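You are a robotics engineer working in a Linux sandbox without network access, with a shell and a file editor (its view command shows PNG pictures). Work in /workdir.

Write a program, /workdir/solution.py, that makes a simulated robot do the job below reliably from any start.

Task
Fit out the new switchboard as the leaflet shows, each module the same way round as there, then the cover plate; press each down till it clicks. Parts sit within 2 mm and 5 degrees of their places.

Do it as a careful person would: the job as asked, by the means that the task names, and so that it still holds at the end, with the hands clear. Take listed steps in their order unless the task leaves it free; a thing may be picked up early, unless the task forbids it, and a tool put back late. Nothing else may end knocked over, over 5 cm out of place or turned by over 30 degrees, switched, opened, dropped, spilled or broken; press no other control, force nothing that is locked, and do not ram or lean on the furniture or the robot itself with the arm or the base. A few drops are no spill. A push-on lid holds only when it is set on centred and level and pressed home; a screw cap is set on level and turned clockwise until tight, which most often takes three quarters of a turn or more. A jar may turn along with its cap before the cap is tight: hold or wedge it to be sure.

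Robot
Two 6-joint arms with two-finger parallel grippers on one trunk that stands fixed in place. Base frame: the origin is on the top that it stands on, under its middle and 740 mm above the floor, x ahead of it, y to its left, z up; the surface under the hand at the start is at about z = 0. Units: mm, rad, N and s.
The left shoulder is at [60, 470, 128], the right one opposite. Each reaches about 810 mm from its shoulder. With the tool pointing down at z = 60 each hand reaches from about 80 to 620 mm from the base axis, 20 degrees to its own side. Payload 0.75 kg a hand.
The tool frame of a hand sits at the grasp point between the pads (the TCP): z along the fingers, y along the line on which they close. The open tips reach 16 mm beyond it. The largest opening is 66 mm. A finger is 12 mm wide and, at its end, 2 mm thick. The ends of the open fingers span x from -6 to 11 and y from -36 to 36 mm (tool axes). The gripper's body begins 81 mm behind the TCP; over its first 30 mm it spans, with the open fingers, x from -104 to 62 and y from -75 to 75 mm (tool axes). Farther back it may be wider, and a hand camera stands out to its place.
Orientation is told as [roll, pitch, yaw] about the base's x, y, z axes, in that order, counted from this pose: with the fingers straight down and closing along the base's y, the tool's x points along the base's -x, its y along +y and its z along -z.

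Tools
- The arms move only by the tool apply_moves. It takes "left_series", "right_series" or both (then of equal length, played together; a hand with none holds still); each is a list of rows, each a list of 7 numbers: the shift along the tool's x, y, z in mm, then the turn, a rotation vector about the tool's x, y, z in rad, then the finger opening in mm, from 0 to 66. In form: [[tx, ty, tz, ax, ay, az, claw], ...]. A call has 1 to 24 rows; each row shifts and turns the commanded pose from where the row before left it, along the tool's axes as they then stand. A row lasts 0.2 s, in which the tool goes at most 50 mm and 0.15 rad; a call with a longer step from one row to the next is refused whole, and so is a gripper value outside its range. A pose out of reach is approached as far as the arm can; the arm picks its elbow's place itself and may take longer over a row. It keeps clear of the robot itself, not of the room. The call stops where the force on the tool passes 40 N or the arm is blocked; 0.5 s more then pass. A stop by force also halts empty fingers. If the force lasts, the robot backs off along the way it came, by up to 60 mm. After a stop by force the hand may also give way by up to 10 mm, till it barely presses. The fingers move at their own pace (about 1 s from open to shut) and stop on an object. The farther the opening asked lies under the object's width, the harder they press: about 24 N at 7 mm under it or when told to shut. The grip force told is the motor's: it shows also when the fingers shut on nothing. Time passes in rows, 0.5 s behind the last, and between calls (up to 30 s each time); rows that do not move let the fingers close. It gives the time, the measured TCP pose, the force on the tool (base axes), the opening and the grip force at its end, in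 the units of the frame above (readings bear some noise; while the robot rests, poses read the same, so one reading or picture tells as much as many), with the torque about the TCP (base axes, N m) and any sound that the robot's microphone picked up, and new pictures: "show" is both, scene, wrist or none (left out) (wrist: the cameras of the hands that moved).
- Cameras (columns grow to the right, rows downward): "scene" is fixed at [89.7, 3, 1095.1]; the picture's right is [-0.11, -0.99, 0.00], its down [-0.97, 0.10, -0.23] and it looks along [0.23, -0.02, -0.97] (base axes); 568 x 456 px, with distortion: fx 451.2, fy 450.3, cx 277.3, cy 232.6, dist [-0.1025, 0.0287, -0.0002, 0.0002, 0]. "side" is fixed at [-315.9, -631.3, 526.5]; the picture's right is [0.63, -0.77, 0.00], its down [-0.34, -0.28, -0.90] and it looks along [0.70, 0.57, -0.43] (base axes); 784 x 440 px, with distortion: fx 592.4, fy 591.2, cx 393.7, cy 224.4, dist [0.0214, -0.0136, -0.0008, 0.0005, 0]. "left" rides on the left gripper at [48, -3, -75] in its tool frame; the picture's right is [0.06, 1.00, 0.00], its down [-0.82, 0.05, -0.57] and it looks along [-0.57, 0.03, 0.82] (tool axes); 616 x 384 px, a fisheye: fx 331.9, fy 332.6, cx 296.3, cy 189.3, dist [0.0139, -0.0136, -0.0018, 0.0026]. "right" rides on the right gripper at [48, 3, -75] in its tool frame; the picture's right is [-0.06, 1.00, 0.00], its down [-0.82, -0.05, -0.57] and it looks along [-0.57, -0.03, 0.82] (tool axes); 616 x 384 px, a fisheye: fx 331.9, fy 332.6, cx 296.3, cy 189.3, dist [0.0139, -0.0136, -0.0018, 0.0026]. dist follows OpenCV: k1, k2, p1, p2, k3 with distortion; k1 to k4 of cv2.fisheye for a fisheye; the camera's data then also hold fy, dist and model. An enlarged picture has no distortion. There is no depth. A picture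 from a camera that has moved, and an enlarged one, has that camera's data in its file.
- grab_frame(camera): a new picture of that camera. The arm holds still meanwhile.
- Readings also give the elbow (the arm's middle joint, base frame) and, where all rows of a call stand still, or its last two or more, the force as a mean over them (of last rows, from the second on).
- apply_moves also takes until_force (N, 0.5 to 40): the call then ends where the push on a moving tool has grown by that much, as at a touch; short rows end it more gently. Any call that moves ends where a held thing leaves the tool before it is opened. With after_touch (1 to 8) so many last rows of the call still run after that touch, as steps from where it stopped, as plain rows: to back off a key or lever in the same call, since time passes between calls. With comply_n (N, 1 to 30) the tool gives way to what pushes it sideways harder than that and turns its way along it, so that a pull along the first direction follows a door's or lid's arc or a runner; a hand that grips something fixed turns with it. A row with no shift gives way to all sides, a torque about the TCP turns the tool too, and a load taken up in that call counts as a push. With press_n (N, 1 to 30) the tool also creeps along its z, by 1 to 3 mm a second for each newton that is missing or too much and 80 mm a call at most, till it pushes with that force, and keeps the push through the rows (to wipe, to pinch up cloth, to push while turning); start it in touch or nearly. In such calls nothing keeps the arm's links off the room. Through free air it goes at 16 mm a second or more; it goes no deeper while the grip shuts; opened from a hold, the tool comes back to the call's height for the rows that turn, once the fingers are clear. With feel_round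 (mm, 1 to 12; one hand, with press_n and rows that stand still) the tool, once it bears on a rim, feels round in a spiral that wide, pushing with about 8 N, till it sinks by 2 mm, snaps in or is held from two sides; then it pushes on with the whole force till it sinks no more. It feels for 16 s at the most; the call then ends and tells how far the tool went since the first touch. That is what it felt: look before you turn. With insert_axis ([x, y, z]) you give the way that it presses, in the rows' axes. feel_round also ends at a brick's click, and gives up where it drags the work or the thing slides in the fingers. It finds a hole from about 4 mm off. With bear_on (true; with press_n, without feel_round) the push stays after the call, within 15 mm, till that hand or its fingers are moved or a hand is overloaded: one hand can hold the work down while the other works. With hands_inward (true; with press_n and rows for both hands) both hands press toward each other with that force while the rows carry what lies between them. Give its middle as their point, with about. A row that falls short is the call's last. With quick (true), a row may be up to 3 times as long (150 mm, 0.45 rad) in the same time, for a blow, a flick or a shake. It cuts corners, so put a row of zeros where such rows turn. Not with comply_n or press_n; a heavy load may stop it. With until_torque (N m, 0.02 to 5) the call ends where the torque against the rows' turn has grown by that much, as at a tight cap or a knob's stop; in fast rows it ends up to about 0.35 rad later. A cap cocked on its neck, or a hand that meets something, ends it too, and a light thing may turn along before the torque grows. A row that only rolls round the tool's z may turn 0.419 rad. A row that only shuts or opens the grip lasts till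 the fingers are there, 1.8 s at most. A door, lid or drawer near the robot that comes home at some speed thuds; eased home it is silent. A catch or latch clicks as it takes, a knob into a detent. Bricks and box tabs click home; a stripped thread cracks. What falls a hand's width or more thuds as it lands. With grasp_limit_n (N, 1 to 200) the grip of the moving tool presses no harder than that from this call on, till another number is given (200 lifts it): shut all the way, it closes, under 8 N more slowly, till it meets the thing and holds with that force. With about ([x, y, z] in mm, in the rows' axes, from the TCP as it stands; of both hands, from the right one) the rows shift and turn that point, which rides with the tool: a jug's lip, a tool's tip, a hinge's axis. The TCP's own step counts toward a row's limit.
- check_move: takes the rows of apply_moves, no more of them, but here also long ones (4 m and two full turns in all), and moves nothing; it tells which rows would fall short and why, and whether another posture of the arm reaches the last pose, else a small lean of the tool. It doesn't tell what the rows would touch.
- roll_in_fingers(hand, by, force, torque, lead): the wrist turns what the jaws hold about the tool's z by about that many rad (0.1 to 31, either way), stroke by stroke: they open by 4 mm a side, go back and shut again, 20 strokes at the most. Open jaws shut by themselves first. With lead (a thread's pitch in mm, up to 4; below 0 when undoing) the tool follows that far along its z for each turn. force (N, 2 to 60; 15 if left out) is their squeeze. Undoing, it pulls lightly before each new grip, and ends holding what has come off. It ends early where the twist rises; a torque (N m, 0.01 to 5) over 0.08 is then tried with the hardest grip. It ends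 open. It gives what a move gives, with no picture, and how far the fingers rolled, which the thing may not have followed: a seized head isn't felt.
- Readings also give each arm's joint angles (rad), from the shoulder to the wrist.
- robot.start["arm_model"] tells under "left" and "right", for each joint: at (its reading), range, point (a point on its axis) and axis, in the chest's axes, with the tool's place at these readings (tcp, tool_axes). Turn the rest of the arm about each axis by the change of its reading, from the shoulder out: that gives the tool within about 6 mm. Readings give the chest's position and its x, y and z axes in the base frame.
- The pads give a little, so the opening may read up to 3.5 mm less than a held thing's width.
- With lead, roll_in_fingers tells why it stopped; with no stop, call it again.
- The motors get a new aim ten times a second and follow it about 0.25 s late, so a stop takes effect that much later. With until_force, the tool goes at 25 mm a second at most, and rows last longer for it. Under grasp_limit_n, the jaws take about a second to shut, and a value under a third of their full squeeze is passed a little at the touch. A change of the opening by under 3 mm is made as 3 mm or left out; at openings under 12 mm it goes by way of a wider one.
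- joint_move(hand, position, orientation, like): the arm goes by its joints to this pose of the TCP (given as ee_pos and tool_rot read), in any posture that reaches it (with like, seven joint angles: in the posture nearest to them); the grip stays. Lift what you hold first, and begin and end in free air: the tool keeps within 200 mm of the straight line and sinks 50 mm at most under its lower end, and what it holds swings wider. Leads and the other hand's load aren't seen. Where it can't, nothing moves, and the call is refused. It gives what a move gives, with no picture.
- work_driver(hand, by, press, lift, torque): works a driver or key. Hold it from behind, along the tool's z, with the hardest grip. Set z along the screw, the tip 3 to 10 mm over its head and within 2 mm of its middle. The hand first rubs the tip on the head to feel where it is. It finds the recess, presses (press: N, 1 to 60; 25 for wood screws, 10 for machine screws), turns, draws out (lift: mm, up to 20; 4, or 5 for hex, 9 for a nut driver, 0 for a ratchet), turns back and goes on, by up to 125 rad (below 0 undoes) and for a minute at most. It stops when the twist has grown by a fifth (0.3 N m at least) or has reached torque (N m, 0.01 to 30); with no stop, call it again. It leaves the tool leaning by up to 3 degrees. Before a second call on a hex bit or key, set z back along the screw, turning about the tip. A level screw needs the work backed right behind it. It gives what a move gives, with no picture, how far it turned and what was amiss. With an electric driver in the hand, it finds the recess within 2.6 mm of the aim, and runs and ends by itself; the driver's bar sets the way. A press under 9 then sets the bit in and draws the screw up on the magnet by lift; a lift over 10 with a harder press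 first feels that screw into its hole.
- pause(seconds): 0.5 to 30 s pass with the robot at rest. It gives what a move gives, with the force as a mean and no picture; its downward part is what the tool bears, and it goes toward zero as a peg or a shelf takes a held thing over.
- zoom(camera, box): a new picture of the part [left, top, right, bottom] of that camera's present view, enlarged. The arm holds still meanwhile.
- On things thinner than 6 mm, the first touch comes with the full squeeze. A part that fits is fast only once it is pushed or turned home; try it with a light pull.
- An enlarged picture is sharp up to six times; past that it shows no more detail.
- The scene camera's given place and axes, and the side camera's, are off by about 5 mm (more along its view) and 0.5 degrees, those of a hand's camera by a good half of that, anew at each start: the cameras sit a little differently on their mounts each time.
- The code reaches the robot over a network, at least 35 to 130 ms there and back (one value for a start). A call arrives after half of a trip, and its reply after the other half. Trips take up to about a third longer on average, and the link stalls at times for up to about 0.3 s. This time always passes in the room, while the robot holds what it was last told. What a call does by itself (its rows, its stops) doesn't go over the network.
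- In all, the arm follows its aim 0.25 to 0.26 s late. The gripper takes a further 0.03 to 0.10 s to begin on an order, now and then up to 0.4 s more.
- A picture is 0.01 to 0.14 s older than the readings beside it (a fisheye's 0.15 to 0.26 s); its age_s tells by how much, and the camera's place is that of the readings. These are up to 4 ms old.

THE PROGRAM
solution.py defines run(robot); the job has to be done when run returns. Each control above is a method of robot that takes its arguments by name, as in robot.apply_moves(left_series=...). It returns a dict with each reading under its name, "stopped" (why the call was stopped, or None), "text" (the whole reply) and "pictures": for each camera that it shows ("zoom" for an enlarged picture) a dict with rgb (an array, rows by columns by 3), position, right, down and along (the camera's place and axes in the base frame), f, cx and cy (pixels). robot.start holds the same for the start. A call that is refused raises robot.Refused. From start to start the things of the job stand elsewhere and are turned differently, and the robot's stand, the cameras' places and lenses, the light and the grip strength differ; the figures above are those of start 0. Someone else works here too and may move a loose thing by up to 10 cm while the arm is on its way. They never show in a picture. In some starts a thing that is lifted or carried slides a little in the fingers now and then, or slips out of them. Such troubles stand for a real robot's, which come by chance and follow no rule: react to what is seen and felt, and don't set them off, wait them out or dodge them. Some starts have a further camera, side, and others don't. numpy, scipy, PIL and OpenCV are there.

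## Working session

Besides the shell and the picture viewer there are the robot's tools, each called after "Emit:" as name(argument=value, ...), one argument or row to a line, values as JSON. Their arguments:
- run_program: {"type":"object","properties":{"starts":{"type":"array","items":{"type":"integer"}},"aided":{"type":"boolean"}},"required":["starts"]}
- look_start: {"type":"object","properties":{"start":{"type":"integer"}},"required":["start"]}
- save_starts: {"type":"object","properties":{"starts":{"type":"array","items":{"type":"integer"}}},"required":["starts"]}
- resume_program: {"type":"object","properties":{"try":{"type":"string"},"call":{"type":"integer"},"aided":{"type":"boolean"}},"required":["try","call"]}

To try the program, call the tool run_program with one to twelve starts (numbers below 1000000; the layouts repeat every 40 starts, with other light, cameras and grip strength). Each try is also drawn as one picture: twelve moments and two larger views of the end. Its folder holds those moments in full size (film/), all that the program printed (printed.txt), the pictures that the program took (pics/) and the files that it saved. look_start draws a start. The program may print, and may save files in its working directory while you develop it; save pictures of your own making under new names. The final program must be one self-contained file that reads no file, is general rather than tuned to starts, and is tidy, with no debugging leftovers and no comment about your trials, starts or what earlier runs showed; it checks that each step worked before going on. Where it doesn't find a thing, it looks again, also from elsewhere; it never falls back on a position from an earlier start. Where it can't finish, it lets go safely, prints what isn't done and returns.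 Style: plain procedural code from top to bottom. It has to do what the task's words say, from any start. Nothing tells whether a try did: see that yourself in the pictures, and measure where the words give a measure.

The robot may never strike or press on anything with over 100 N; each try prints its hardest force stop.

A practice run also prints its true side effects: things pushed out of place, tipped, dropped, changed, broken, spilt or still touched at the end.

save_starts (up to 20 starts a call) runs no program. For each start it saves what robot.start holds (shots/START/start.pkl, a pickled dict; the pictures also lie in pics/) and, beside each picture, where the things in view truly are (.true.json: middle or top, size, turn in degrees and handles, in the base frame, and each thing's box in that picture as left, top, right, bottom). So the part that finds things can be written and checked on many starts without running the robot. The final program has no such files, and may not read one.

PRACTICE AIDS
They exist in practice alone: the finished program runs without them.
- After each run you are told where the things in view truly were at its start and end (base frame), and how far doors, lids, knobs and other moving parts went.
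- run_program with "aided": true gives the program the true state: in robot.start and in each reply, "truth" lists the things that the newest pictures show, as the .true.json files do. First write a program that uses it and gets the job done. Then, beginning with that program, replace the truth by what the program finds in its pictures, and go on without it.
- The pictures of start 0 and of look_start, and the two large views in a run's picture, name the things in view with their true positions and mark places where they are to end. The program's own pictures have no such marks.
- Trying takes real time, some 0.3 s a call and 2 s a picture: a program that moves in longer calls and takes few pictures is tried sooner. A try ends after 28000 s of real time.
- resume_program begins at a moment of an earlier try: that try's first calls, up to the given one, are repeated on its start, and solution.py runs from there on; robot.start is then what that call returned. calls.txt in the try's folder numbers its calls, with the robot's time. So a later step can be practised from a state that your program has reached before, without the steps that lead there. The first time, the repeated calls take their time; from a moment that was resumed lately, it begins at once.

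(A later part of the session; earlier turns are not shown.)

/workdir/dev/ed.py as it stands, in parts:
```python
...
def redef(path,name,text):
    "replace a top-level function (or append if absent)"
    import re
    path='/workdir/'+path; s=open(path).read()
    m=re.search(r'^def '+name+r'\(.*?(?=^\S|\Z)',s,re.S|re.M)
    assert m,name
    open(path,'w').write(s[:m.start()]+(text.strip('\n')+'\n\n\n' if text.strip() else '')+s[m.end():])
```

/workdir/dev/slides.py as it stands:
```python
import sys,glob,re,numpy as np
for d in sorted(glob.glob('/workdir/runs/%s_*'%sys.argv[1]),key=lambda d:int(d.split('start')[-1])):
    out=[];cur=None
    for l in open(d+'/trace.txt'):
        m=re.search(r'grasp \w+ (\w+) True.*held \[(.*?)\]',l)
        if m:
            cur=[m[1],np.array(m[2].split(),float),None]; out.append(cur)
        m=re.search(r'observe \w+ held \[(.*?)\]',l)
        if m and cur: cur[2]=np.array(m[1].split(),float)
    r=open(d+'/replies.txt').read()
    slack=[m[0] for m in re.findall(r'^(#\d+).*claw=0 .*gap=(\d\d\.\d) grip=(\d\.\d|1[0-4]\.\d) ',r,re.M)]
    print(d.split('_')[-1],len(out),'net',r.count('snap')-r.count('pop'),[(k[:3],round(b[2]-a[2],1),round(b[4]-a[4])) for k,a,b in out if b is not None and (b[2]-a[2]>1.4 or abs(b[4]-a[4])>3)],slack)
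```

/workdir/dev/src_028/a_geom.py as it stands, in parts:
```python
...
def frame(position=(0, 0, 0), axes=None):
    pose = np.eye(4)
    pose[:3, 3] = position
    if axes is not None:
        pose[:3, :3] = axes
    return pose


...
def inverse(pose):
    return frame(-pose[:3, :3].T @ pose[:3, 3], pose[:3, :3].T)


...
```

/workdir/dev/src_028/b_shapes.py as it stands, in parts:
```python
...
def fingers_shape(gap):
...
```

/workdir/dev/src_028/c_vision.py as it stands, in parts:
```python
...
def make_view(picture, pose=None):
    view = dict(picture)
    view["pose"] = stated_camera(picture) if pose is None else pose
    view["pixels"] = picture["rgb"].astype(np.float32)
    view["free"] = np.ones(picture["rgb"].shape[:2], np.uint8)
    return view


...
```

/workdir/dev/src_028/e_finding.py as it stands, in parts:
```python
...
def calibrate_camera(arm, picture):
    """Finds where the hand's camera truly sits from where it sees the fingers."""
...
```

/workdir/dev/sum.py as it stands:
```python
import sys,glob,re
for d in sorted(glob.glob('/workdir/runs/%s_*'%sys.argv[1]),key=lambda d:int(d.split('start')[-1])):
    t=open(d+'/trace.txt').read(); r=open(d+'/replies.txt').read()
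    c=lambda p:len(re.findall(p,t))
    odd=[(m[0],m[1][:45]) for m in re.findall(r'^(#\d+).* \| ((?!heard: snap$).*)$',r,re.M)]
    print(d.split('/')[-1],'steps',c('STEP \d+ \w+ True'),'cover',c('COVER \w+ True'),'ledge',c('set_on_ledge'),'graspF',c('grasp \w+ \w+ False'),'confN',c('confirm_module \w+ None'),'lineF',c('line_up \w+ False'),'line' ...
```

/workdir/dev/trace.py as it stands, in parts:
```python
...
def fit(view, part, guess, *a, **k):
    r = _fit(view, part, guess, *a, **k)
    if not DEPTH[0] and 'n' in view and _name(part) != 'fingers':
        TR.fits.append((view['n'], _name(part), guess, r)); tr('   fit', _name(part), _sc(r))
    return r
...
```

```bash
cd /workdir && python3 - <<'E'
exec(open('dev/ed.py').read())
redef('src/e_finding.py','calibrate_camera','''def calibrate_camera(arm, picture):
    """Finds where the hand's camera truly sits from where it sees the fingers."""
    view, guess, fingers = make_view(picture, np.eye(4)), inverse(arm.mount), fingers_shape(arm.gap)
    best = max((fit(view, fingers, guess, [8] * 3 + [0.005] * 3, (12, 8, 5, 2.5, 2), start=guess @ frame(shift))
                for shift in itertools.product(range(-10, 11, 4), repeat=3)), key=lambda result: result["share"])
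    if best["share"] > 0.75:
        arm.mount = inverse(best["pose"])
    return best["share"] > 0.75
''')
E
./build.sh dev/hooks.py dev/trace.py; python3 -W ignore dev/sum.py 028; python3 dev/slides.py 028; cat src/f_handling.py; sed -n 140,220p src/d_motion.py
```

```text
028_start73 steps 10 cover 1 ledge 5 graspF 0 confN 0 lineF 0 line 17 feed 10 press 11 calls 591 obsF 0 putback 0 []
028_start74 steps 10 cover 1 ledge 0 graspF 1 confN 1 lineF 0 line 12 feed 10 press 11 calls 456 obsF 0 putback 0 []
028_start76 steps 10 cover 1 ledge 2 graspF 0 confN 2 lineF 0 line 14 feed 10 press 11 calls 548 obsF 0 putback 0 []
028_start78 steps 0 cover 0 ledge 0 graspF 0 confN 0 lineF 0 line 0 feed 0 press 0 calls 35 obsF 0 putback 0 []
028_start80 steps 10 cover 1 ledge 0 graspF 0 confN 0 lineF 0 line 12 feed 10 press 11 calls 420 obsF 0 putback 0 []
028_start81 steps 10 cover 1 ledge 1 graspF 0 confN 0 lineF 0 line 13 feed 10 press 11 calls 474 obsF 0 putback 0 []
028_start82 steps 10 cover 1 ledge 0 graspF 0 confN 0 lineF 0 line 12 feed 10 press 11 calls 433 obsF 0 putback 0 []
028_start83 steps 10 cover 1 ledge 0 graspF 2 confN 2 lineF 0 line 12 feed 10 press 11 calls 435 obsF 0 putback 0 []
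028_start84 steps 10 cover 1 ledge 0 graspF 1 confN 0 lineF 0 line 12 feed 10 press 11 calls 465 obsF 0 putback 0 []
028_start85 steps 10 cover 1 ledge 6 graspF 2 confN 1 lineF 0 line 18 feed 10 press 11 calls 660 obsF 0 putback 0 []
028_start86 steps 10 cover 1 ledge 0 graspF 0 confN 0 lineF 0 line 12 feed 10 press 11 calls 435 obsF 0 putback 0 []
028_start92 steps 10 cover 1 ledge 1 graspF 0 confN 0 lineF 0 line 13 feed 10 press 11 calls 462 obsF 0 putback 0 []
start73 16 net 11 [] []
start74 11 net 11 [] []
start76 13 net 11 [('whi', np.float64(3.2), 1), ('bla', np.float64(4.3), 0)] []
start78 0 net 0 [] []
start80 11 net 11 [] []
start81 12 net 11 [] []
start82 11 net 11 [] []
start83 11 net 11 [('whi', np.float64(1.8), -3), ('fan', np.float64(5.0), -1), ('pil', np.float64(1.9), -2)] []
start84 11 net 11 [] []
start85 17 net 11 [] []
start86 11 net 11 [('whi', np.float64(3.1), -2), ('whi', np.float64(3.5), -3)] []
start92 12 net 11 [('pil', np.float64(3.4), 2), ('red', np.float64(2.0), 2)] []
# ---------------------------------------------------------------- handling
# A grip is the tool's pose over the point of a part where the fingertips are to be. The
# fingers close along the part's y (crosswise: along its x), and the tool may lean about
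# that line to reach farther.

TIP_HALF = 8.5
LEANS = (0, 0.13, -0.13, 0.26, -0.26, 0.38, -0.38)
GRIPS = [frame(TIP_HALF * abs(np.sin(lean)) * UP, turn(flip * UP) @ turn((0, lean, 0)) @ DOWN_AXES) @ frame(-TIP)
         for lean in LEANS for flip in (0, np.pi)]
CROSS_GRIPS = [flat(0, 0, 0, np.pi / 2) @ grip for grip in GRIPS[:10]]
HAND_CORNERS = np.array([(-104, -40, -100), (-104, 40, -100), (62, -75, -100), (62, 75, -100)], float)
RAIL_ENDS = np.array([(0, -75, -95), (0, 75, -95)], float)
CARRY = 128.0


def lifted(pose, height):
    return pose @ frame((0, 0, height))


def strain(arm, pose, grip):
    """How awkward it is to hold a part at this pose and a little above; 50 or more is too much."""
    tool = lifted(pose, 22) @ grip
    stretch, bearing, _ = wrist_of(arm, tool)
    roll = wrap(bearing + arm.side * yaw_of(tool @ frame(axes=DOWN_AXES)))
    corners = apply(tool, HAND_CORNERS)
    from_foot = np.linalg.norm((apply(tool, RAIL_ENDS) - arm.points[1])[:, :2], axis=1).min()
    return (max(0, (stretch - 560) / 20) ** 2 + 3 * max(0, stretch - 596) + max(0, (200 - stretch) / 10) ** 2
            + max(0, (bearing - 1.24) / 0.05) ** 2 + 1500 * max(0, bearing - 1.315)
            + max(0, (138 - from_foot) / 4.5) ** 2
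            + 500 * max(0, abs(roll) - 2.8) + 10 * (1 + grip[2, 2]) + 0.3 * grip[2, 0]
            + max(0, corners[:, 0].max() - 500) / 30 + max(0, np.abs(corners[:, 1]).max() - 545) / 10
            + max(0, 120 - np.linalg.norm(corners[:, :2], axis=1).min()) / 10)


def best_grip(arm, source, target, grips=GRIPS):
    return min(((strain(arm, source, grip) + strain(arm, target, grip), grip) for grip in grips),
               key=lambda entry: entry[0])


def grasp(arm, part, pose, grip, tips, width, others=()):
    """Takes a part by its width, with the fingertips `tips` above its origin."""
    arm.claw = width + 16
    for height, near, tries in ((22, 2.5, 4), (tips + 1.5, 0, 1), (tips, 1.3 if tips > -3 else 2, 3)):
        for _ in range(tries):
            goal = lifted(pose, height) @ grip
            miss = (goal - arm.pose)[:3, 3]
            if height == tips and (arm.force > 11 or norm(miss[:2]) < 3 and abs(miss[2]) < near):
                break
            free = move(arm, goal, 20.0 if height > 20 else 7.0)
            result = fit(look(arm), part, pose, STEADY, others=others)
            seen = result["share"] > 0.6 and (result["marks"] > 0.35 or height < 20)
            if not free or not seen or arm.pose[2, 3] > goal[2, 3] + 12:
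                ease(arm)
                return False
            pose = result["pose"]
            if norm((lifted(pose, height) @ grip - arm.pose)[:2, 3]) < near:
                break
    if arm.force > 11:
        ease(arm)
    held = inverse(arm.pose) @ pose
    held[1, 3] = 0
    set_claw(arm, 0)
    if abs(arm.gap - width + 1.2) > 2.8:
        set_claw(arm, width + 16)
        return False
    arm.load = SimpleNamespace(part=part, pose=held, gripped=held, width=width, source=pose)
    return True


def holding(arm):
    """Whether the part is still held. A grip that reads slack has a moment to take hold again."""
    if arm.load and arm.squeeze < 8:
        note(arm, arm.robot.pause(seconds=1.5))
    if arm.load and arm.gap < arm.load.width - 4.5:
        arm.load = None
    return arm.load is not None


def lift(arm, height=CARRY):
    rise(arm, height)
    return holding(arm)


def tip_level(arm):
    """How high the fingers' lowest corner is above the held part's origin."""
    return apply(inverse(arm.load.pose), [TIP + (x, 0, 0) for x in (-TIP_HALF, TIP_HALF)])[:, 2].min()


def release(arm, room):
    set_claw(arm, arm.load.width + room)
    arm.load = None


def put_back(arm):
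    """Sets the held part down where it was taken."""
    rise(arm, CARRY)
    for height, stride in ((CARRY - 20 - arm.load.source[2, 3], 45.0), (20, 15.0), (6, 7.0), (-2, 4.0)):
        move(arm, lifted(arm.load.source, height) @ inverse(arm.load.pose), stride)
    ease(arm)
    release(arm, 16)
    rise(arm, CARRY)


def offset_from(arm, target):
    """The held part's pose as seen from its target on the box."""
    return inverse(arm.box @ target) @ arm.pose @ arm.load.pose


def hold_over(arm, target, height, stride=45.0):
    offset = offset_from(arm, target)
    if height - 2.5 < offset[2, 3] < height:
        height = offset[2, 3]
    return move(arm, lifted(arm.box @ target, height) @ inverse(arm.load.pose), stride)


def observe(arm, filled):
    """Sees the held part and the box in one picture."""
    view = look(arm)
    return (holding(arm) and sight_load(arm, view, [(BOXES[filled], arm.box)])
            and sight_box(arm, view, filled, carried(arm)))


def sideways_miss(arm, target, corners):
    return np.abs(apply(offset_from(arm, target), corners) - corners)[:, :2].max()


def line_up(arm, filled, target, corners, stages):
    """Brings the held part down over its target by stages of (height, allowed miss)."""
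    for height, allowed in stages:
        for attempt in range(8):
            hold_over(arm, target, height, 45.0 if allowed > 3 else 7.0)
            if not observe(arm, filled):
                return False
            if (sideways_miss(arm, target, corners) < allowed + 0.15 * attempt
                    and offset_from(arm, target)[2, 3] < height + 2.5 + allowed):
                break
        else:
            return False
    return True


def feed_in(arm, target, corners, rim, depth):
    """Lowers the held part by small steps, centring it with each, till it is `depth` past the
    rim that it has to pass. Where it bears on that rim, it is rubbed round in a small circle."""
    rubs = 0
    for attempt in range(22):
        height = offset_from(arm, target)[2, 3]
        if height < rim - depth or not holding(arm) or rubs > 7:
            break
        rubs += height < rim + 1.5 and arm.force > 9
        astray = rim + 1.5 < height < rim + 7 and sideways_miss(arm, target, corners) > 1 + 0.05 * attempt
        aside = 0.2 * rubs * np.array([np.cos(2.2 * rubs), np.sin(2.2 * rubs), 0])
        step = 0 if astray or arm.force > 9 + 0.4 * attempt else np.clip(height - rim, 3.5, 6)
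        hold_over(arm, target @ frame(aside), height - step, 5.0)
    return holding(arm) and offset_from(arm, target)[2, 3] < rim - depth


def press(arm, depth, most):
    """Goes down by the depth and then presses harder and harder, up to `most` N, till it clicks."""
    free = move(arm, shifted(arm.pose, -depth * UP), 6.0)
    for _ in range(14):
        if arm.clicked or not free or arm.force > most:
            break
        free = push(arm, 3.5)
    ease(arm)
    return arm.clicked


def press_on(arm, base, top, grip):
    """Presses on a part close below, `top` high above its base, with the lowest corner of the
    shut fingers. A leaning tool presses in line with that base, so as not to wedge the part."""
    corner = TIP - (TIP_HALF * np.sign(round(grip[2, 0], 2)), 0, top / grip[2, 2])
    pose = frame(base[:3, 3], base[:3, :3] @ grip[:3, :3]) @ frame(-corner)
    move(arm, shifted(pose, 20 * UP), 20.0)
    set_claw(arm, 0)
    for _ in range(3):
        move(arm, shifted(pose, 7 * UP), 8.0)
        if norm((pose - arm.pose)[:2, 3]) < 2.5:
            break
    return press(arm, arm.pose[2, 3] - pose[2, 3] + 3, 33)


def look_down(arm):
    """A view of what the fingers have just touched, with them out of the way."""
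    rise(arm, 105)
    arm.claw = OPEN
    move(arm, shifted(arm.pose, 15 * UP))
    return look(arm)


def rise(arm, height):
    if arm.pose[2, 3] < height - 8:
        move(arm, shifted(arm.pose, (height - arm.pose[2, 3]) * UP), 30.0)


def set_claw(arm, claw):
    arm.claw = claw
    play(arm, [np.zeros(6)])


def pointing_down(x, y, z, yaw=0.0):
    return flat(x, y, z, yaw) @ frame(axes=DOWN_AXES)


def draw_back(arm):
    """Pulls the hand in level, from over or under whatever juts out ahead, such as a sill."""
    move(arm, shifted(arm.pose, (min(250 - arm.pose[0, 3], 0), 0, 0)), 20.0)


def park(arm):
    rise(arm, 130)
    goal = pointing_down(240, arm.side * 440, 200)
    return any(move(arm, goal) for _ in range(3))


def look(arm):
    note(arm, arm.robot.pause(seconds=0.5))
    reply = arm.robot.grab_frame(camera=arm.name)
    listen(arm, reply)
    view = make_view(reply["pictures"][arm.name], arm.pose @ arm.mount)
    mask_fingers(view, arm.mount, arm.gap)
    return view
```

Emit:
run_program(
  starts=[78,59,87,88,89,90,91,93,94,95,96,97],
)

```text
start 78: the program ran to its end; ended at 494 s after 436 calls; force stops 0; side effects: none; picture: runs/030_start78/film.png
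truly, at the start (base frame, mm): switchboard box middle [374.0, 11.0, 24.0], turned 177.0 degrees; white switch module middle [400.0, 401.0, 20.0], turned -83.0 degrees; white switch module middle [334.0, 231.0, 20.0], turned -83.0 degrees; white switch module middle [413.0, 296.0, 20.0], turned -83.0 degrees; white switch module middle [315.0, 391.0, 20.0], turned -83.0 degrees; fan regulator module middle [341.0, 171.0, 24.0], turned -83.0 degrees; pilot lamp module middle [406.0, 348.0, 19.0], turned -83.0 degrees; red switch module middle [327.0, 286.0, 20.0], turned -83.0 degrees; socket module middle [426.0, 181.0, 18.0], turned -83.0 degrees; charger module middle [419.0, 241.0, 18.0], turned -83.0 degrees; blank module middle [321.0, 338.0, 18.0], turned -83.0 degrees; cover plate middle [283.0, -226.0, 18.0], turned -176.0 degrees; cover tray middle [311.0, -344.0, 9.0], turned -87.0 degrees; module tray middle [371.0, 282.0, 6.0], turned -83.0 degrees; folded yellow baby t-shirt middle [270.0, -755.0, 30.0], turned -89.0 degrees; folded yellow baby t-shirt middle [278.0, -752.0, 10.0], turned -91.0 degrees
truly, at the end (base frame, mm): switchboard box middle [374.0, 11.0, 24.0], turned 177.0 degrees; white switch module middle [384.0, -17.0, 45.0], turned 177.0 degrees; white switch module middle [360.0, -15.0, 45.0], turned 176.0 degrees; white switch module middle [407.0, -18.0, 45.0], turned 177.0 degrees; white switch module middle [431.0, -19.0, 45.0], turned 177.0 degrees; fan regulator module middle [325.0, -13.0, 49.0], turned 177.0 degrees; pilot lamp module middle [435.0, 46.0, 44.0], turned 177.0 degrees; red switch module middle [411.0, 48.0, 45.0], turned 177.0 degrees; socket module middle [376.0, 50.0, 43.0], turned 177.0 degrees; charger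 module middle [341.0, 52.0, 43.0], turned 177.0 degrees; blank module middle [317.0, 53.0, 43.0], turned 177.0 degrees; cover plate middle [374.0, 17.0, 51.0], turned -3.0 degrees; cover tray middle [311.0, -350.0, 9.0], turned -86.0 degrees; module tray middle [371.0, 282.0, 6.0], turned -83.0 degrees; folded yellow baby t-shirt middle [270.0, -755.0, 30.0], turned -89.0 degrees; folded yellow baby t-shirt middle [278.0, -752.0, 10.0], turned -91.0 degrees

start 59: the program ran to its end; ended at 490 s after 412 calls; force stops 0; side effects: none; picture: runs/030_start59/film.png
truly, at the start (base frame, mm): switchboard box middle [314.0, 18.0, 24.0], turned -10.0 degrees; white switch module middle [398.0, 409.0, 20.0], turned -93.0 degrees; white switch module middle [304.0, 252.0, 20.0], turned -93.0 degrees; white switch module middle [393.0, 303.0, 20.0], turned -93.0 degrees; white switch module middle [312.0, 413.0, 20.0], turned -93.0 degrees; fan regulator module middle [301.0, 192.0, 24.0], turned -93.0 degrees; pilot lamp module middle [395.0, 356.0, 19.0], turned -93.0 degrees; red switch module middle [307.0, 307.0, 20.0], turned -93.0 degrees; socket module middle [387.0, 188.0, 18.0], turned -93.0 degrees; charger module middle [390.0, 248.0, 18.0], turned -93.0 degrees; blank module middle [310.0, 360.0, 18.0], turned -93.0 degrees; cover plate middle [396.0, -326.0, 18.0], turned -166.0 degrees; switchboard leaflet middle [577.0, 43.0, 133.0], turned -91.0 degrees; module tray middle [349.0, 296.0, 6.0], turned -93.0 degrees; cover tray middle [320.0, -263.0, 9.0], turned -91.0 degrees
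truly, at the end (base frame, mm): switchboard box middle [314.0, 18.0, 24.0], turned -10.0 degrees; white switch module middle [330.0, 42.0, 45.0], turned -10.0 degrees; white switch module middle [284.0, 51.0, 45.0], turned -10.0 degrees; white switch module middle [261.0, 55.0, 45.0], turned -11.0 degrees; white switch module middle [307.0, 46.0, 45.0], turned -10.0 degrees; fan regulator module middle [365.0, 36.0, 49.0], turned -11.0 degrees; pilot lamp module middle [249.0, -10.0, 44.0], turned -10.0 degrees; red switch module middle [272.0, -14.0, 45.0], turned -10.0 degrees; socket module middle [307.0, -21.0, 43.0], turned -10.0 degrees; charger module middle [342.0, -27.0, 43.0], turned -10.0 degrees; blank module middle [365.0, -31.0, 43.0], turned -10.0 degrees; cover plate middle [313.0, 12.0, 51.0], turned 170.0 degrees; module tray middle [349.0, 296.0, 6.0], turned -93.0 degrees; cover tray middle [320.0, -263.0, 9.0], turned -91.0 degrees; folded yellow baby t-shirt middle [220.0, -705.0, 30.0], turned -89.0 degrees; folded yellow baby t-shirt middle [228.0, -702.0, 10.0], turned -91.0 degrees

start 87: the program ran to its end; ended at 578 s after 501 calls; force stops 0; side effects: none; picture: runs/030_start87/film.png
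truly, at the start (base frame, mm): switchboard box middle [318.0, -34.0, 24.0], turned -20.0 degrees; white switch module middle [407.0, 380.0, 20.0], turned -85.0 degrees; white switch module middle [336.0, 212.0, 20.0], turned -85.0 degrees; white switch module middle [416.0, 274.0, 20.0], turned -85.0 degrees; white switch module middle [321.0, 372.0, 20.0], turned -85.0 degrees; fan regulator module middle [341.0, 152.0, 24.0], turned -85.0 degrees; pilot lamp module middle [412.0, 327.0, 19.0], turned -85.0 degrees; red switch module middle [331.0, 267.0, 20.0], turned -85.0 degrees; socket module middle [427.0, 160.0, 18.0], turned -85.0 degrees; charger module middle [421.0, 219.0, 18.0], turned -85.0 degrees; blank module middle [326.0, 319.0, 18.0], turned -85.0 degrees; cover plate middle [259.0, -376.0, 18.0], turned -65.0 degrees; cover tray middle [340.0, -335.0, 9.0], turned -81.0 degrees; module tray middle [374.0, 261.0, 6.0], turned -85.0 degrees; folded yellow baby t-shirt middle [270.0, -755.0, 30.0], turned -89.0 degrees; folded yellow baby t-shirt middle [278.0, -752.0, 10.0], turned -91.0 degrees
truly, at the end (base frame, mm): switchboard box middle [318.0, -34.0, 24.0], turned -20.0 degrees; white switch module middle [317.0, -4.0, 45.0], turned -20.0 degrees; white switch module middle [339.0, -13.0, 45.0], turned -20.0 degrees; white switch module middle [295.0, 4.0, 45.0], turned -20.0 degrees; white switch module middle [273.0, 12.0, 45.0], turned -20.0 degrees; fan regulator module middle [372.0, -25.0, 49.0], turned -20.0 degrees; pilot lamp module middle [250.0, -50.0, 44.0], turned -21.0 degrees; red switch module middle [272.0, -58.0, 45.0], turned -20.0 degrees; socket module middle [305.0, -70.0, 43.0], turned -20.0 degrees; charger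 module middle [338.0, -83.0, 43.0], turned -20.0 degrees; blank module middle [360.0, -91.0, 43.0], turned -20.0 degrees; cover plate middle [316.0, -39.0, 51.0], turned 160.0 degrees; cover tray middle [341.0, -334.0, 9.0], turned -81.0 degrees; module tray middle [374.0, 261.0, 6.0], turned -85.0 degrees; folded yellow baby t-shirt middle [270.0, -755.0, 30.0], turned -89.0 degrees; folded yellow baby t-shirt middle [278.0, -752.0, 10.0], turned -91.0 degrees

start 88: the program ran to its end; ended at 497 s after 452 calls; force stops 0; side effects: none; picture: runs/030_start88/film.png
truly, at the start (base frame, mm): switchboard box middle [363.0, -27.0, 24.0], turned -100.0 degrees; white switch module middle [419.0, 410.0, 20.0], turned -87.0 degrees; white switch module middle [340.0, 245.0, 20.0], turned -87.0 degrees; white switch module middle [424.0, 304.0, 20.0], turned -87.0 degrees; white switch module middle [333.0, 406.0, 20.0], turned -87.0 degrees; fan regulator module middle [343.0, 186.0, 24.0], turned -87.0 degrees; pilot lamp module middle [421.0, 357.0, 19.0], turned -87.0 degrees; red switch module middle [338.0, 300.0, 20.0], turned -87.0 degrees; socket module middle [429.0, 189.0, 18.0], turned -87.0 degrees; charger module middle [426.0, 249.0, 18.0], turned -87.0 degrees; blank module middle [335.0, 353.0, 18.0], turned -87.0 degrees; cover plate middle [331.0, -430.0, 21.0], turned 179.0 degrees; module tray middle [381.0, 293.0, 6.0], turned -87.0 degrees; switchboard leaflet middle [617.0, -16.0, 133.0], turned -90.0 degrees; cover tray middle [384.0, -362.0, 9.0], turned -100.0 degrees
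truly, at the end (base frame, mm): switchboard box middle [363.0, -27.0, 24.0], turned -100.0 degrees; white switch module middle [391.0, -20.0, 45.0], turned -100.0 degrees; white switch module middle [400.0, 26.0, 45.0], turned -100.0 degrees; white switch module middle [396.0, 3.0, 45.0], turned -100.0 degrees; white switch module middle [387.0, -43.0, 45.0], turned -100.0 degrees; fan regulator module middle [381.0, -78.0, 49.0], turned -100.0 degrees; pilot lamp module middle [335.0, 37.0, 44.0], turned -100.0 degrees; red switch module middle [331.0, 14.0, 45.0], turned -100.0 degrees; socket module middle [324.0, -20.0, 43.0], turned -100.0 degrees; charger module middle [318.0, -55.0, 43.0], turned -100.0 degrees; blank module middle [314.0, -78.0, 43.0], turned -100.0 degrees; cover plate middle [357.0, -26.0, 51.0], turned 80.0 degrees; cover tray middle [386.0, -356.0, 9.0], turned -100.0 degrees; module tray middle [381.0, 293.0, 6.0], turned -87.0 degrees; folded yellow baby t-shirt middle [270.0, -755.0, 30.0], turned -89.0 degrees; folded yellow baby t-shirt middle [278.0, -752.0, 10.0], turned -91.0 degrees

start 89: the program ran to its end; ended at 491 s after 435 calls; force stops 0; side effects: none; picture: runs/030_start89/film.png
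truly, at the start (base frame, mm): switchboard box middle [299.0, -27.0, 24.0], turned -77.0 degrees; white switch module middle [426.0, 392.0, 20.0], turned -89.0 degrees; white switch module middle [343.0, 230.0, 20.0], turned -89.0 degrees; white switch module middle [428.0, 286.0, 20.0], turned -89.0 degrees; white switch module middle [340.0, 391.0, 20.0], turned -89.0 degrees; fan regulator module middle [344.0, 170.0, 24.0], turned -89.0 degrees; pilot lamp module middle [427.0, 339.0, 19.0], turned -89.0 degrees; red switch module middle [342.0, 285.0, 20.0], turned -89.0 degrees; socket module middle [430.0, 171.0, 18.0], turned -89.0 degrees; charger module middle [429.0, 231.0, 18.0], turned -89.0 degrees; blank module middle [341.0, 338.0, 18.0], turned -89.0 degrees; cover plate middle [299.0, -396.0, 19.0], turned -80.0 degrees; module tray middle [385.0, 277.0, 6.0], turned -89.0 degrees; switchboard leaflet middle [626.0, -46.0, 133.0], turned -89.0 degrees; cover tray middle [302.0, -344.0, 9.0], turned -73.0 degrees
truly, at the end (base frame, mm): switchboard box middle [299.0, -27.0, 24.0], turned -77.0 degrees; white switch module middle [312.0, 37.0, 45.0], turned -77.0 degrees; white switch module middle [317.0, 14.0, 45.0], turned -77.0 degrees; white switch module middle [323.0, -9.0, 45.0], turned -77.0 degrees; white switch module middle [328.0, -32.0, 45.0], turned -77.0 degrees; fan regulator module middle [336.0, -66.0, 49.0], turned -77.0 degrees; pilot lamp module middle [248.0, 22.0, 44.0], turned -77.0 degrees; red switch module middle [253.0, -1.0, 45.0], turned -77.0 degrees; socket module middle [261.0, -36.0, 43.0], turned -77.0 degrees; charger module middle [269.0, -70.0, 43.0], turned -77.0 degrees; blank module middle [274.0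, -93.0, 43.0], turned -77.0 degrees; cover plate middle [293.0, -28.0, 51.0], turned 103.0 degrees; cover tray middle [301.0, -344.0, 9.0], turned -73.0 degrees; module tray middle [385.0, 277.0, 6.0], turned -89.0 degrees; folded yellow baby t-shirt middle [270.0, -755.0, 30.0], turned -89.0 degrees; folded yellow baby t-shirt middle [278.0, -752.0, 10.0], turned -91.0 degrees

start 90: the program ran to its end; ended at 587 s after 535 calls; force stops 0; side effects: none; picture: runs/030_start90/film.png
truly, at the start (base frame, mm): switchboard box middle [326.0, -13.0, 24.0], turned 5.0 degrees; white switch module middle [430.0, 412.0, 20.0], turned -98.0 degrees; white switch module middle [322.0, 265.0, 20.0], turned -98.0 degrees; white switch module middle [415.0, 307.0, 20.0], turned -98.0 degrees; white switch module middle [345.0, 424.0, 20.0], turned -98.0 degrees; fan regulator module middle [314.0, 205.0, 24.0], turned -98.0 degrees; pilot lamp module middle [423.0, 359.0, 19.0], turned -98.0 degrees; red switch module middle [330.0, 319.0, 20.0], turned -98.0 degrees; socket module middle [399.0, 193.0, 18.0], turned -98.0 degrees; charger module middle [407.0, 252.0, 18.0], turned -98.0 degrees; blank module middle [338.0, 372.0, 18.0], turned -98.0 degrees; cover plate middle [293.0, -336.0, 20.0], turned -96.0 degrees; module tray middle [371.0, 304.0, 6.0], turned -98.0 degrees; switchboard leaflet middle [620.0, 20.0, 133.0], turned -90.0 degrees; cover tray middle [344.0, -304.0, 9.0], turned -100.0 degrees
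truly, at the end (base frame, mm): switchboard box middle [326.0, -13.0, 24.0], turned 5.0 degrees; white switch module middle [312.0, 13.0, 45.0], turned 5.0 degrees; white switch module middle [335.0, 15.0, 45.0], turned 5.0 degrees; white switch module middle [265.0, 9.0, 45.0], turned 5.0 degrees; white switch module middle [288.0, 11.0, 45.0], turned 5.0 degrees; fan regulator module middle [370.0, 18.0, 49.0], turned 5.0 degrees; pilot lamp module middle [270.0, -56.0, 44.0], turned 5.0 degrees; red switch module middle [294.0, -55.0, 45.0], turned 5.0 degrees; socket module middle [329.0, -52.0, 43.0], turned 5.0 degrees; charger module middle [364.0, -49.0, 43.0], turned 5.0 degrees; blank module middle [387.0, -47.0, 43.0], turned 5.0 degrees; cover plate middle [326.0, -19.0, 51.0], turned -175.0 degrees; cover tray middle [344.0, -304.0, 9.0], turned -100.0 degrees; module tray middle [371.0, 304.0, 6.0], turned -98.0 degrees; folded yellow baby t-shirt middle [270.0, -705.0, 30.0], turned -89.0 degrees; folded yellow baby t-shirt middle [278.0, -702.0, 10.0], turned -91.0 degrees

start 91: the program ran to its end; ended at 503 s after 429 calls; force stops 0; side effects: none; picture: runs/030_start91/film.png
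truly, at the start (base frame, mm): switchboard box middle [280.0, -17.0, 24.0], turned 94.0 degrees; white switch module middle [382.0, 412.0, 20.0], turned -76.0 degrees; white switch module middle [338.0, 235.0, 20.0], turned -76.0 degrees; white switch module middle [408.0, 309.0, 20.0], turned -76.0 degrees; white switch module middle [299.0, 391.0, 20.0], turned -76.0 degrees; fan regulator module middle [352.0, 176.0, 24.0], turned -76.0 degrees; pilot lamp module middle [395.0, 360.0, 19.0], turned -76.0 degrees; red switch module middle [324.0, 288.0, 20.0], turned -76.0 degrees; socket module middle [436.0, 197.0, 18.0], turned -76.0 degrees; charger module middle [421.0, 255.0, 18.0], turned -76.0 degrees; blank module middle [312.0, 339.0, 18.0], turned -76.0 degrees; cover plate middle [269.0, -303.0, 22.0], turned -74.0 degrees; switchboard leaflet middle [623.0, -7.0, 133.0], turned -92.0 degrees; module tray middle [368.0, 290.0, 6.0], turned -76.0 degrees; cover tray middle [308.0, -306.0, 9.0], turned -101.0 degrees
truly, at the end (base frame, mm): switchboard box middle [280.0, -17.0, 24.0], turned 94.0 degrees; white switch module middle [255.0, -55.0, 45.0], turned 94.0 degrees; white switch module middle [254.0, -31.0, 45.0], turned 94.0 degrees; white switch module middle [257.0, -78.0, 45.0], turned 94.0 degrees; white switch module middle [252.0, -8.0, 45.0], turned 94.0 degrees; fan regulator module middle [249.0, 27.0, 49.0], turned 94.0 degrees; pilot lamp module middle [323.0, -73.0, 44.0], turned 94.0 degrees; red switch module middle [321.0, -50.0, 45.0], turned 94.0 degrees; socket module middle [319.0, -15.0, 43.0], turned 94.0 degrees; charger module middle [316.0, 21.0, 43.0], turned 94.0 degrees; blank module middle [314.0, 44.0,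 43.0], turned 94.0 degrees; cover plate middle [286.0, -17.0, 51.0], turned -85.0 degrees; cover tray middle [308.0, -306.0, 9.0], turned -101.0 degrees; module tray middle [368.0, 290.0, 6.0], turned -76.0 degrees; folded yellow baby t-shirt middle [270.0, -755.0, 30.0], turned -89.0 degrees; folded yellow baby t-shirt middle [278.0, -752.0, 10.0], turned -91.0 degrees

start 93: the program ran to its end; ended at 536 s after 477 calls; force stops 0; side effects: none; picture: runs/030_start93/film.png
truly, at the start (base frame, mm): switchboard box middle [251.0, -32.0, 24.0], turned -69.0 degrees; white switch module middle [410.0, 410.0, 20.0], turned -86.0 degrees; white switch module middle [337.0, 243.0, 20.0], turned -86.0 degrees; white switch module middle [418.0, 304.0, 20.0], turned -86.0 degrees; white switch module middle [325.0, 404.0, 20.0], turned -86.0 degrees; fan regulator module middle [341.0, 183.0, 24.0], turned -86.0 degrees; pilot lamp module middle [414.0, 357.0, 19.0], turned -86.0 degrees; red switch module middle [333.0, 298.0, 20.0], turned -86.0 degrees; socket module middle [427.0, 190.0, 18.0], turned -86.0 degrees; charger module middle [422.0, 250.0, 18.0], turned -86.0 degrees; blank module middle [329.0, 351.0, 18.0], turned -86.0 degrees; cover plate middle [441.0, -391.0, 21.0], turned 105.0 degrees; cover tray middle [354.0, -344.0, 9.0], turned -72.0 degrees; module tray middle [376.0, 292.0, 6.0], turned -86.0 degrees; folded yellow baby t-shirt middle [270.0, -755.0, 30.0], turned -89.0 degrees; folded yellow baby t-shirt middle [278.0, -752.0, 10.0], turned -91.0 degrees
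truly, at the end (base frame, mm): switchboard box middle [251.0, -33.0, 24.0], turned -69.0 degrees; white switch module middle [272.0, -12.0, 45.0], turned -69.0 degrees; white switch module middle [255.0, 32.0, 45.0], turned -69.0 degrees; white switch module middle [264.0, 10.0, 45.0], turned -69.0 degrees; white switch module middle [281.0, -34.0, 45.0], turned -69.0 degrees; fan regulator module middle [293.0, -66.0, 49.0], turned -69.0 degrees; pilot lamp module middle [193.0, 8.0, 44.0], turned -69.0 degrees; red switch module middle [202.0, -14.0, 45.0], turned -69.0 degrees; socket module middle [215.0, -47.0, 43.0], turned -69.0 degrees; charger module middle [228.0, -80.0, 43.0], turned -69.0 degrees; blank module middle [236.0, -101.0, 43.0], turned -69.0 degrees; cover plate middle [246.0, -35.0, 51.0], turned -69.0 degrees; cover tray middle [354.0, -344.0, 9.0], turned -72.0 degrees; module tray middle [376.0, 292.0, 6.0], turned -86.0 degrees; folded yellow baby t-shirt middle [270.0, -755.0, 30.0], turned -89.0 degrees; folded yellow baby t-shirt middle [278.0, -752.0, 10.0], turned -91.0 degrees

start 94: the program ran to its end; ended at 485 s after 443 calls; force stops 0; side effects: none; picture: runs/030_start94/film.png
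truly, at the start (base frame, mm): switchboard box middle [259.0, 3.0, 24.0], turned -180.0 degrees; white switch module middle [344.0, 436.0, 20.0], turned -102.0 degrees; white switch module middle [226.0, 296.0, 20.0], turned -102.0 degrees; white switch module middle [322.0, 332.0, 20.0], turned -102.0 degrees; white switch module middle [260.0, 454.0, 20.0], turned -102.0 degrees; fan regulator module middle [213.0, 238.0, 24.0], turned -102.0 degrees; pilot lamp module middle [333.0, 384.0, 19.0], turned -102.0 degrees; red switch module middle [238.0, 350.0, 20.0], turned -102.0 degrees; socket module middle [297.0, 220.0, 18.0], turned -102.0 degrees; charger module middle [310.0, 278.0, 18.0], turned -102.0 degrees; blank module middle [249.0, 402.0, 18.0], turned -102.0 degrees; cover plate middle [240.0, -385.0, 22.0], turned 115.0 degrees; module tray middle [278.0, 332.0, 6.0], turned -102.0 degrees; cover tray middle [262.0, -289.0, 9.0], turned -84.0 degrees; folded yellow baby t-shirt middle [170.0, -705.0, 30.0], turned -89.0 degrees; folded yellow baby t-shirt middle [178.0, -702.0, 10.0], turned -91.0 degrees
truly, at the end (base frame, mm): switchboard box middle [259.0, 3.0, 24.0], turned -180.0 degrees; white switch module middle [247.0, -24.0, 45.0], turned 180.0 degrees; white switch module middle [294.0, -24.0, 45.0], turned 180.0 degrees; white switch module middle [317.0, -24.0, 45.0], turned -180.0 degrees; white switch module middle [270.0, -24.0, 45.0], turned -180.0 degrees; fan regulator module middle [212.0, -24.0, 49.0], turned -180.0 degrees; pilot lamp module middle [317.0, 42.0, 44.0], turned 180.0 degrees; red switch module middle [294.0, 42.0, 45.0], turned -180.0 degrees; socket module middle [259.0, 42.0, 43.0], turned -180.0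 degrees; charger module middle [223.0, 42.0, 43.0], turned 180.0 degrees; blank module middle [200.0, 42.0, 43.0], turned -180.0 degrees; cover plate middle [259.0, 9.0, 51.0], turned -180.0 degrees; module tray middle [278.0, 332.0, 6.0], turned -102.0 degrees; cover tray middle [258.0, -292.0, 9.0], turned -86.0 degrees; folded yellow baby t-shirt middle [170.0, -705.0, 30.0], turned -89.0 degrees; folded yellow baby t-shirt middle [178.0, -702.0, 10.0], turned -91.0 degrees

start 95: the program ran to its end; ended at 524 s after 462 calls; force stops 0; side effects: none; picture: runs/030_start95/film.png
truly, at the start (base frame, mm): switchboard box middle [286.0, 20.0, 24.0], turned 130.0 degrees; white switch module middle [396.0, 440.0, 20.0], turned -98.0 degrees; white switch module middle [287.0, 293.0, 20.0], turned -98.0 degrees; white switch module middle [380.0, 335.0, 20.0], turned -98.0 degrees; white switch module middle [311.0, 453.0, 20.0], turned -98.0 degrees; fan regulator module middle [279.0, 234.0, 24.0], turned -98.0 degrees; pilot lamp module middle [388.0, 388.0, 19.0], turned -98.0 degrees; red switch module middle [295.0, 348.0, 20.0], turned -98.0 degrees; socket module middle [364.0, 222.0, 18.0], turned -98.0 degrees; charger module middle [372.0, 281.0, 18.0], turned -98.0 degrees; blank module middle [303.0, 400.0, 18.0], turned -98.0 degrees; cover plate middle [299.0, -343.0, 20.0], turned 65.0 degrees; module tray middle [337.0, 333.0, 6.0], turned -98.0 degrees; cover tray middle [300.0, -292.0, 9.0], turned -80.0 degrees; folded yellow baby t-shirt middle [220.0, -705.0, 30.0], turned -89.0 degrees; folded yellow baby t-shirt middle [228.0, -702.0, 10.0], turned -91.0 degrees
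truly, at the end (base frame, mm): switchboard box middle [286.0, 20.0, 24.0], turned 130.0 degrees; white switch module middle [289.0, -24.0, 45.0], turned 130.0 degrees; white switch module middle [273.0, -6.0, 45.0], turned 130.0 degrees; white switch module middle [304.0, -42.0, 45.0], turned 130.0 degrees; white switch module middle [258.0, 12.0, 45.0], turned 130.0 degrees; fan regulator module middle [236.0, 39.0, 49.0], turned 130.0 degrees; pilot lamp module middle [354.0, 0.0, 44.0], turned 130.0 degrees; red switch module middle [339.0, 18.0, 45.0], turned 130.0 degrees; socket module middle [316.0, 45.0, 43.0], turned 130.0 degrees; charger module middle [294.0, 72.0, 43.0], turned 130.0 degrees; blank module middle [278.0, 90.0, 43.0], turned 130.0 degrees; cover plate middle [291.0, 24.0, 51.0], turned 130.0 degrees; module tray middle [337.0, 333.0, 6.0], turned -98.0 degrees; cover tray middle [301.0, -292.0, 9.0], turned -80.0 degrees; folded yellow baby t-shirt middle [220.0, -705.0, 30.0], turned -89.0 degrees; folded yellow baby t-shirt middle [228.0, -702.0, 10.0], turned -91.0 degrees

start 96: the program ran to its end; ended at 645 s after 579 calls; force stops 0; side effects: none; picture: runs/030_start96/film.png
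truly, at the start (base frame, mm): switchboard box middle [312.0, -38.0, 24.0], turned -156.0 degrees; white switch module middle [424.0, 402.0, 20.0], turned -88.0 degrees; white switch module middle [344.0, 238.0, 20.0], turned -88.0 degrees; white switch module middle [428.0, 296.0, 20.0], turned -88.0 degrees; white switch module middle [339.0, 399.0, 20.0], turned -88.0 degrees; fan regulator module middle [346.0, 178.0, 24.0], turned -88.0 degrees; pilot lamp module middle [426.0, 349.0, 19.0], turned -88.0 degrees; red switch module middle [342.0, 293.0, 20.0], turned -88.0 degrees; socket module middle [432.0, 181.0, 18.0], turned -88.0 degrees; charger module middle [430.0, 241.0, 18.0], turned -88.0 degrees; blank module middle [340.0, 346.0, 18.0], turned -88.0 degrees; cover plate middle [386.0, -410.0, 18.0], turned 9.0 degrees; cover tray middle [321.0, -362.0, 9.0], turned -87.0 degrees; module tray middle [386.0, 286.0, 6.0], turned -88.0 degrees; folded yellow baby t-shirt middle [270.0, -755.0, 30.0], turned -89.0 degrees; folded yellow baby t-shirt middle [278.0, -752.0, 10.0], turned -91.0 degrees
truly, at the end (base frame, mm): switchboard box middle [312.0, -38.0, 24.0], turned -156.0 degrees; white switch module middle [356.0, -49.0, 45.0], turned -156.0 degrees; white switch module middle [377.0, -39.0, 45.0], turned -156.0 degrees; white switch module middle [334.0, -58.0, 45.0], turned -156.0 degrees; white switch module middle [313.0, -68.0, 45.0], turned -156.0 degrees; fan regulator module middle [280.0, -82.0, 49.0], turned -156.0 degrees; pilot lamp module middle [350.0, 21.0, 44.0], turned -156.0 degrees; red switch module middle [329.0, 12.0, 45.0], turned -156.0 degrees; socket module middle [297.0, -3.0, 43.0], turned -156.0 degrees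; charger module middle [264.0, -17.0, 43.0], turned -156.0 degrees; blank module middle [243.0, -26.0, 43.0], turned -156.0 degrees; cover plate middle [310.0, -33.0, 51.0], turned 24.0 degrees; cover tray middle [321.0, -362.0, 9.0], turned -87.0 degrees; module tray middle [386.0, 286.0, 6.0], turned -88.0 degrees; folded yellow baby t-shirt middle [270.0, -755.0, 30.0], turned -89.0 degrees; folded yellow baby t-shirt middle [278.0, -752.0, 10.0], turned -91.0 degrees

start 97: the program ran to its end; ended at 521 s after 448 calls; force stops 0; side effects: none; picture: runs/030_start97/film.png
truly, at the start (base frame, mm): switchboard box middle [235.0, -22.0, 24.0], turned -149.0 degrees; white switch module middle [430.0, 389.0, 20.0], turned -88.0 degrees; white switch module middle [349.0, 225.0, 20.0], turned -88.0 degrees; white switch module middle [434.0, 283.0, 20.0], turned -88.0 degrees; white switch module middle [344.0, 386.0, 20.0], turned -88.0 degrees; fan regulator module middle [351.0, 165.0, 24.0], turned -88.0 degrees; pilot lamp module middle [432.0, 336.0, 19.0], turned -88.0 degrees; red switch module middle [348.0, 280.0, 20.0], turned -88.0 degrees; socket module middle [437.0, 168.0, 18.0], turned -88.0 degrees; charger module middle [435.0, 228.0, 18.0], turned -88.0 degrees; blank module middle [346.0, 333.0, 18.0], turned -88.0 degrees; cover plate middle [232.0, -294.0, 18.0], turned -40.0 degrees; cover tray middle [307.0, -339.0, 9.0], turned -109.0 degrees; folded yellow baby t-shirt middle [270.0, -755.0, 30.0], turned -89.0 degrees; folded yellow baby t-shirt middle [278.0, -752.0, 10.0], turned -91.0 degrees; module tray middle [391.0, 272.0, 6.0], turned -88.0 degrees
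truly, at the end (base frame, mm): switchboard box middle [235.0, -22.0, 24.0], turned -149.0 degrees; white switch module middle [258.0, -40.0, 45.0], turned -149.0 degrees; white switch module middle [299.0, -16.0, 45.0], turned -150.0 degrees; white switch module middle [279.0, -28.0, 45.0], turned -149.0 degrees; white switch module middle [238.0, -52.0, 45.0], turned -149.0 degrees; fan regulator module middle [208.0, -70.0, 49.0], turned -149.0 degrees; pilot lamp module middle [265.0, 41.0, 44.0], turned -149.0 degrees; red switch module middle [245.0, 29.0, 45.0], turned -149.0 degrees; socket module middle [215.0, 11.0, 43.0], turned -149.0 degrees; charger module middle [184.0, -7.0, 43.0], turned -149.0 degrees; blank module middle [164.0, -19.0, 43.0], turned -149.0 degrees; cover plate middle [232.0, -17.0, 51.0], turned 31.0 degrees; cover tray middle [308.0, -338.0, 9.0], turned -109.0 degrees; module tray middle [391.0, 272.0, 6.0], turned -88.0 degrees; folded yellow baby t-shirt middle [270.0, -755.0, 30.0], turned -89.0 degrees; folded yellow baby t-shirt middle [278.0, -752.0, 10.0], turned -91.0 degrees
```

```bash
cd /workdir && cp -r src dev/src_030; python3 -W ignore dev/sum.py 030; python3 dev/slides.py 030
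```

```text
030_start59 steps 10 cover 1 ledge 0 graspF 0 confN 0 lineF 0 line 12 feed 10 press 11 calls 412 obsF 0 putback 0 []
030_start78 steps 10 cover 1 ledge 0 graspF 0 confN 0 lineF 0 line 12 feed 10 press 11 calls 436 obsF 0 putback 0 []
030_start87 steps 10 cover 1 ledge 1 graspF 1 confN 3 lineF 0 line 13 feed 10 press 11 calls 501 obsF 0 putback 0 []
030_start88 steps 10 cover 1 ledge 0 graspF 0 confN 1 lineF 0 line 12 feed 10 press 11 calls 452 obsF 0 putback 0 []
030_start89 steps 10 cover 1 ledge 0 graspF 1 confN 0 lineF 0 line 12 feed 10 press 11 calls 435 obsF 0 putback 0 []
030_start90 steps 10 cover 1 ledge 2 graspF 0 confN 0 lineF 3 line 16 feed 10 press 11 calls 535 obsF 3 putback 1 []
030_start91 steps 10 cover 1 ledge 0 graspF 0 confN 0 lineF 0 line 12 feed 10 press 11 calls 429 obsF 0 putback 0 []
030_start93 steps 10 cover 1 ledge 0 graspF 0 confN 0 lineF 0 line 12 feed 10 press 11 calls 477 obsF 0 putback 0 []
030_start94 steps 10 cover 1 ledge 0 graspF 0 confN 1 lineF 0 line 12 feed 10 press 11 calls 443 obsF 0 putback 0 []
030_start95 steps 10 cover 1 ledge 0 graspF 1 confN 2 lineF 0 line 12 feed 10 press 11 calls 462 obsF 0 putback 0 []
030_start96 steps 10 cover 1 ledge 5 graspF 0 confN 0 lineF 0 line 17 feed 10 press 11 calls 579 obsF 0 putback 0 []
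030_start97 steps 10 cover 1 ledge 0 graspF 0 confN 0 lineF 0 line 12 feed 10 press 11 calls 448 obsF 0 putback 0 []
start59 11 net 11 [] []
start78 11 net 11 [] []
start87 12 net 11 [] []
start88 11 net 11 [('whi', np.float64(2.7), -2)] []
start89 11 net 11 [('whi', np.float64(3.6), 0), ('cov', np.float64(4.4), 0)] []
start90 13 net 11 [('whi', np.float64(2.7), -1)] []
start91 11 net 11 [] []
start93 11 net 11 [('cov', np.float64(3.2), 0)] []
start94 11 net 11 [] []
start95 11 net 11 [] []
start96 16 net 11 [] []
start97 11 net 11 [] []
```

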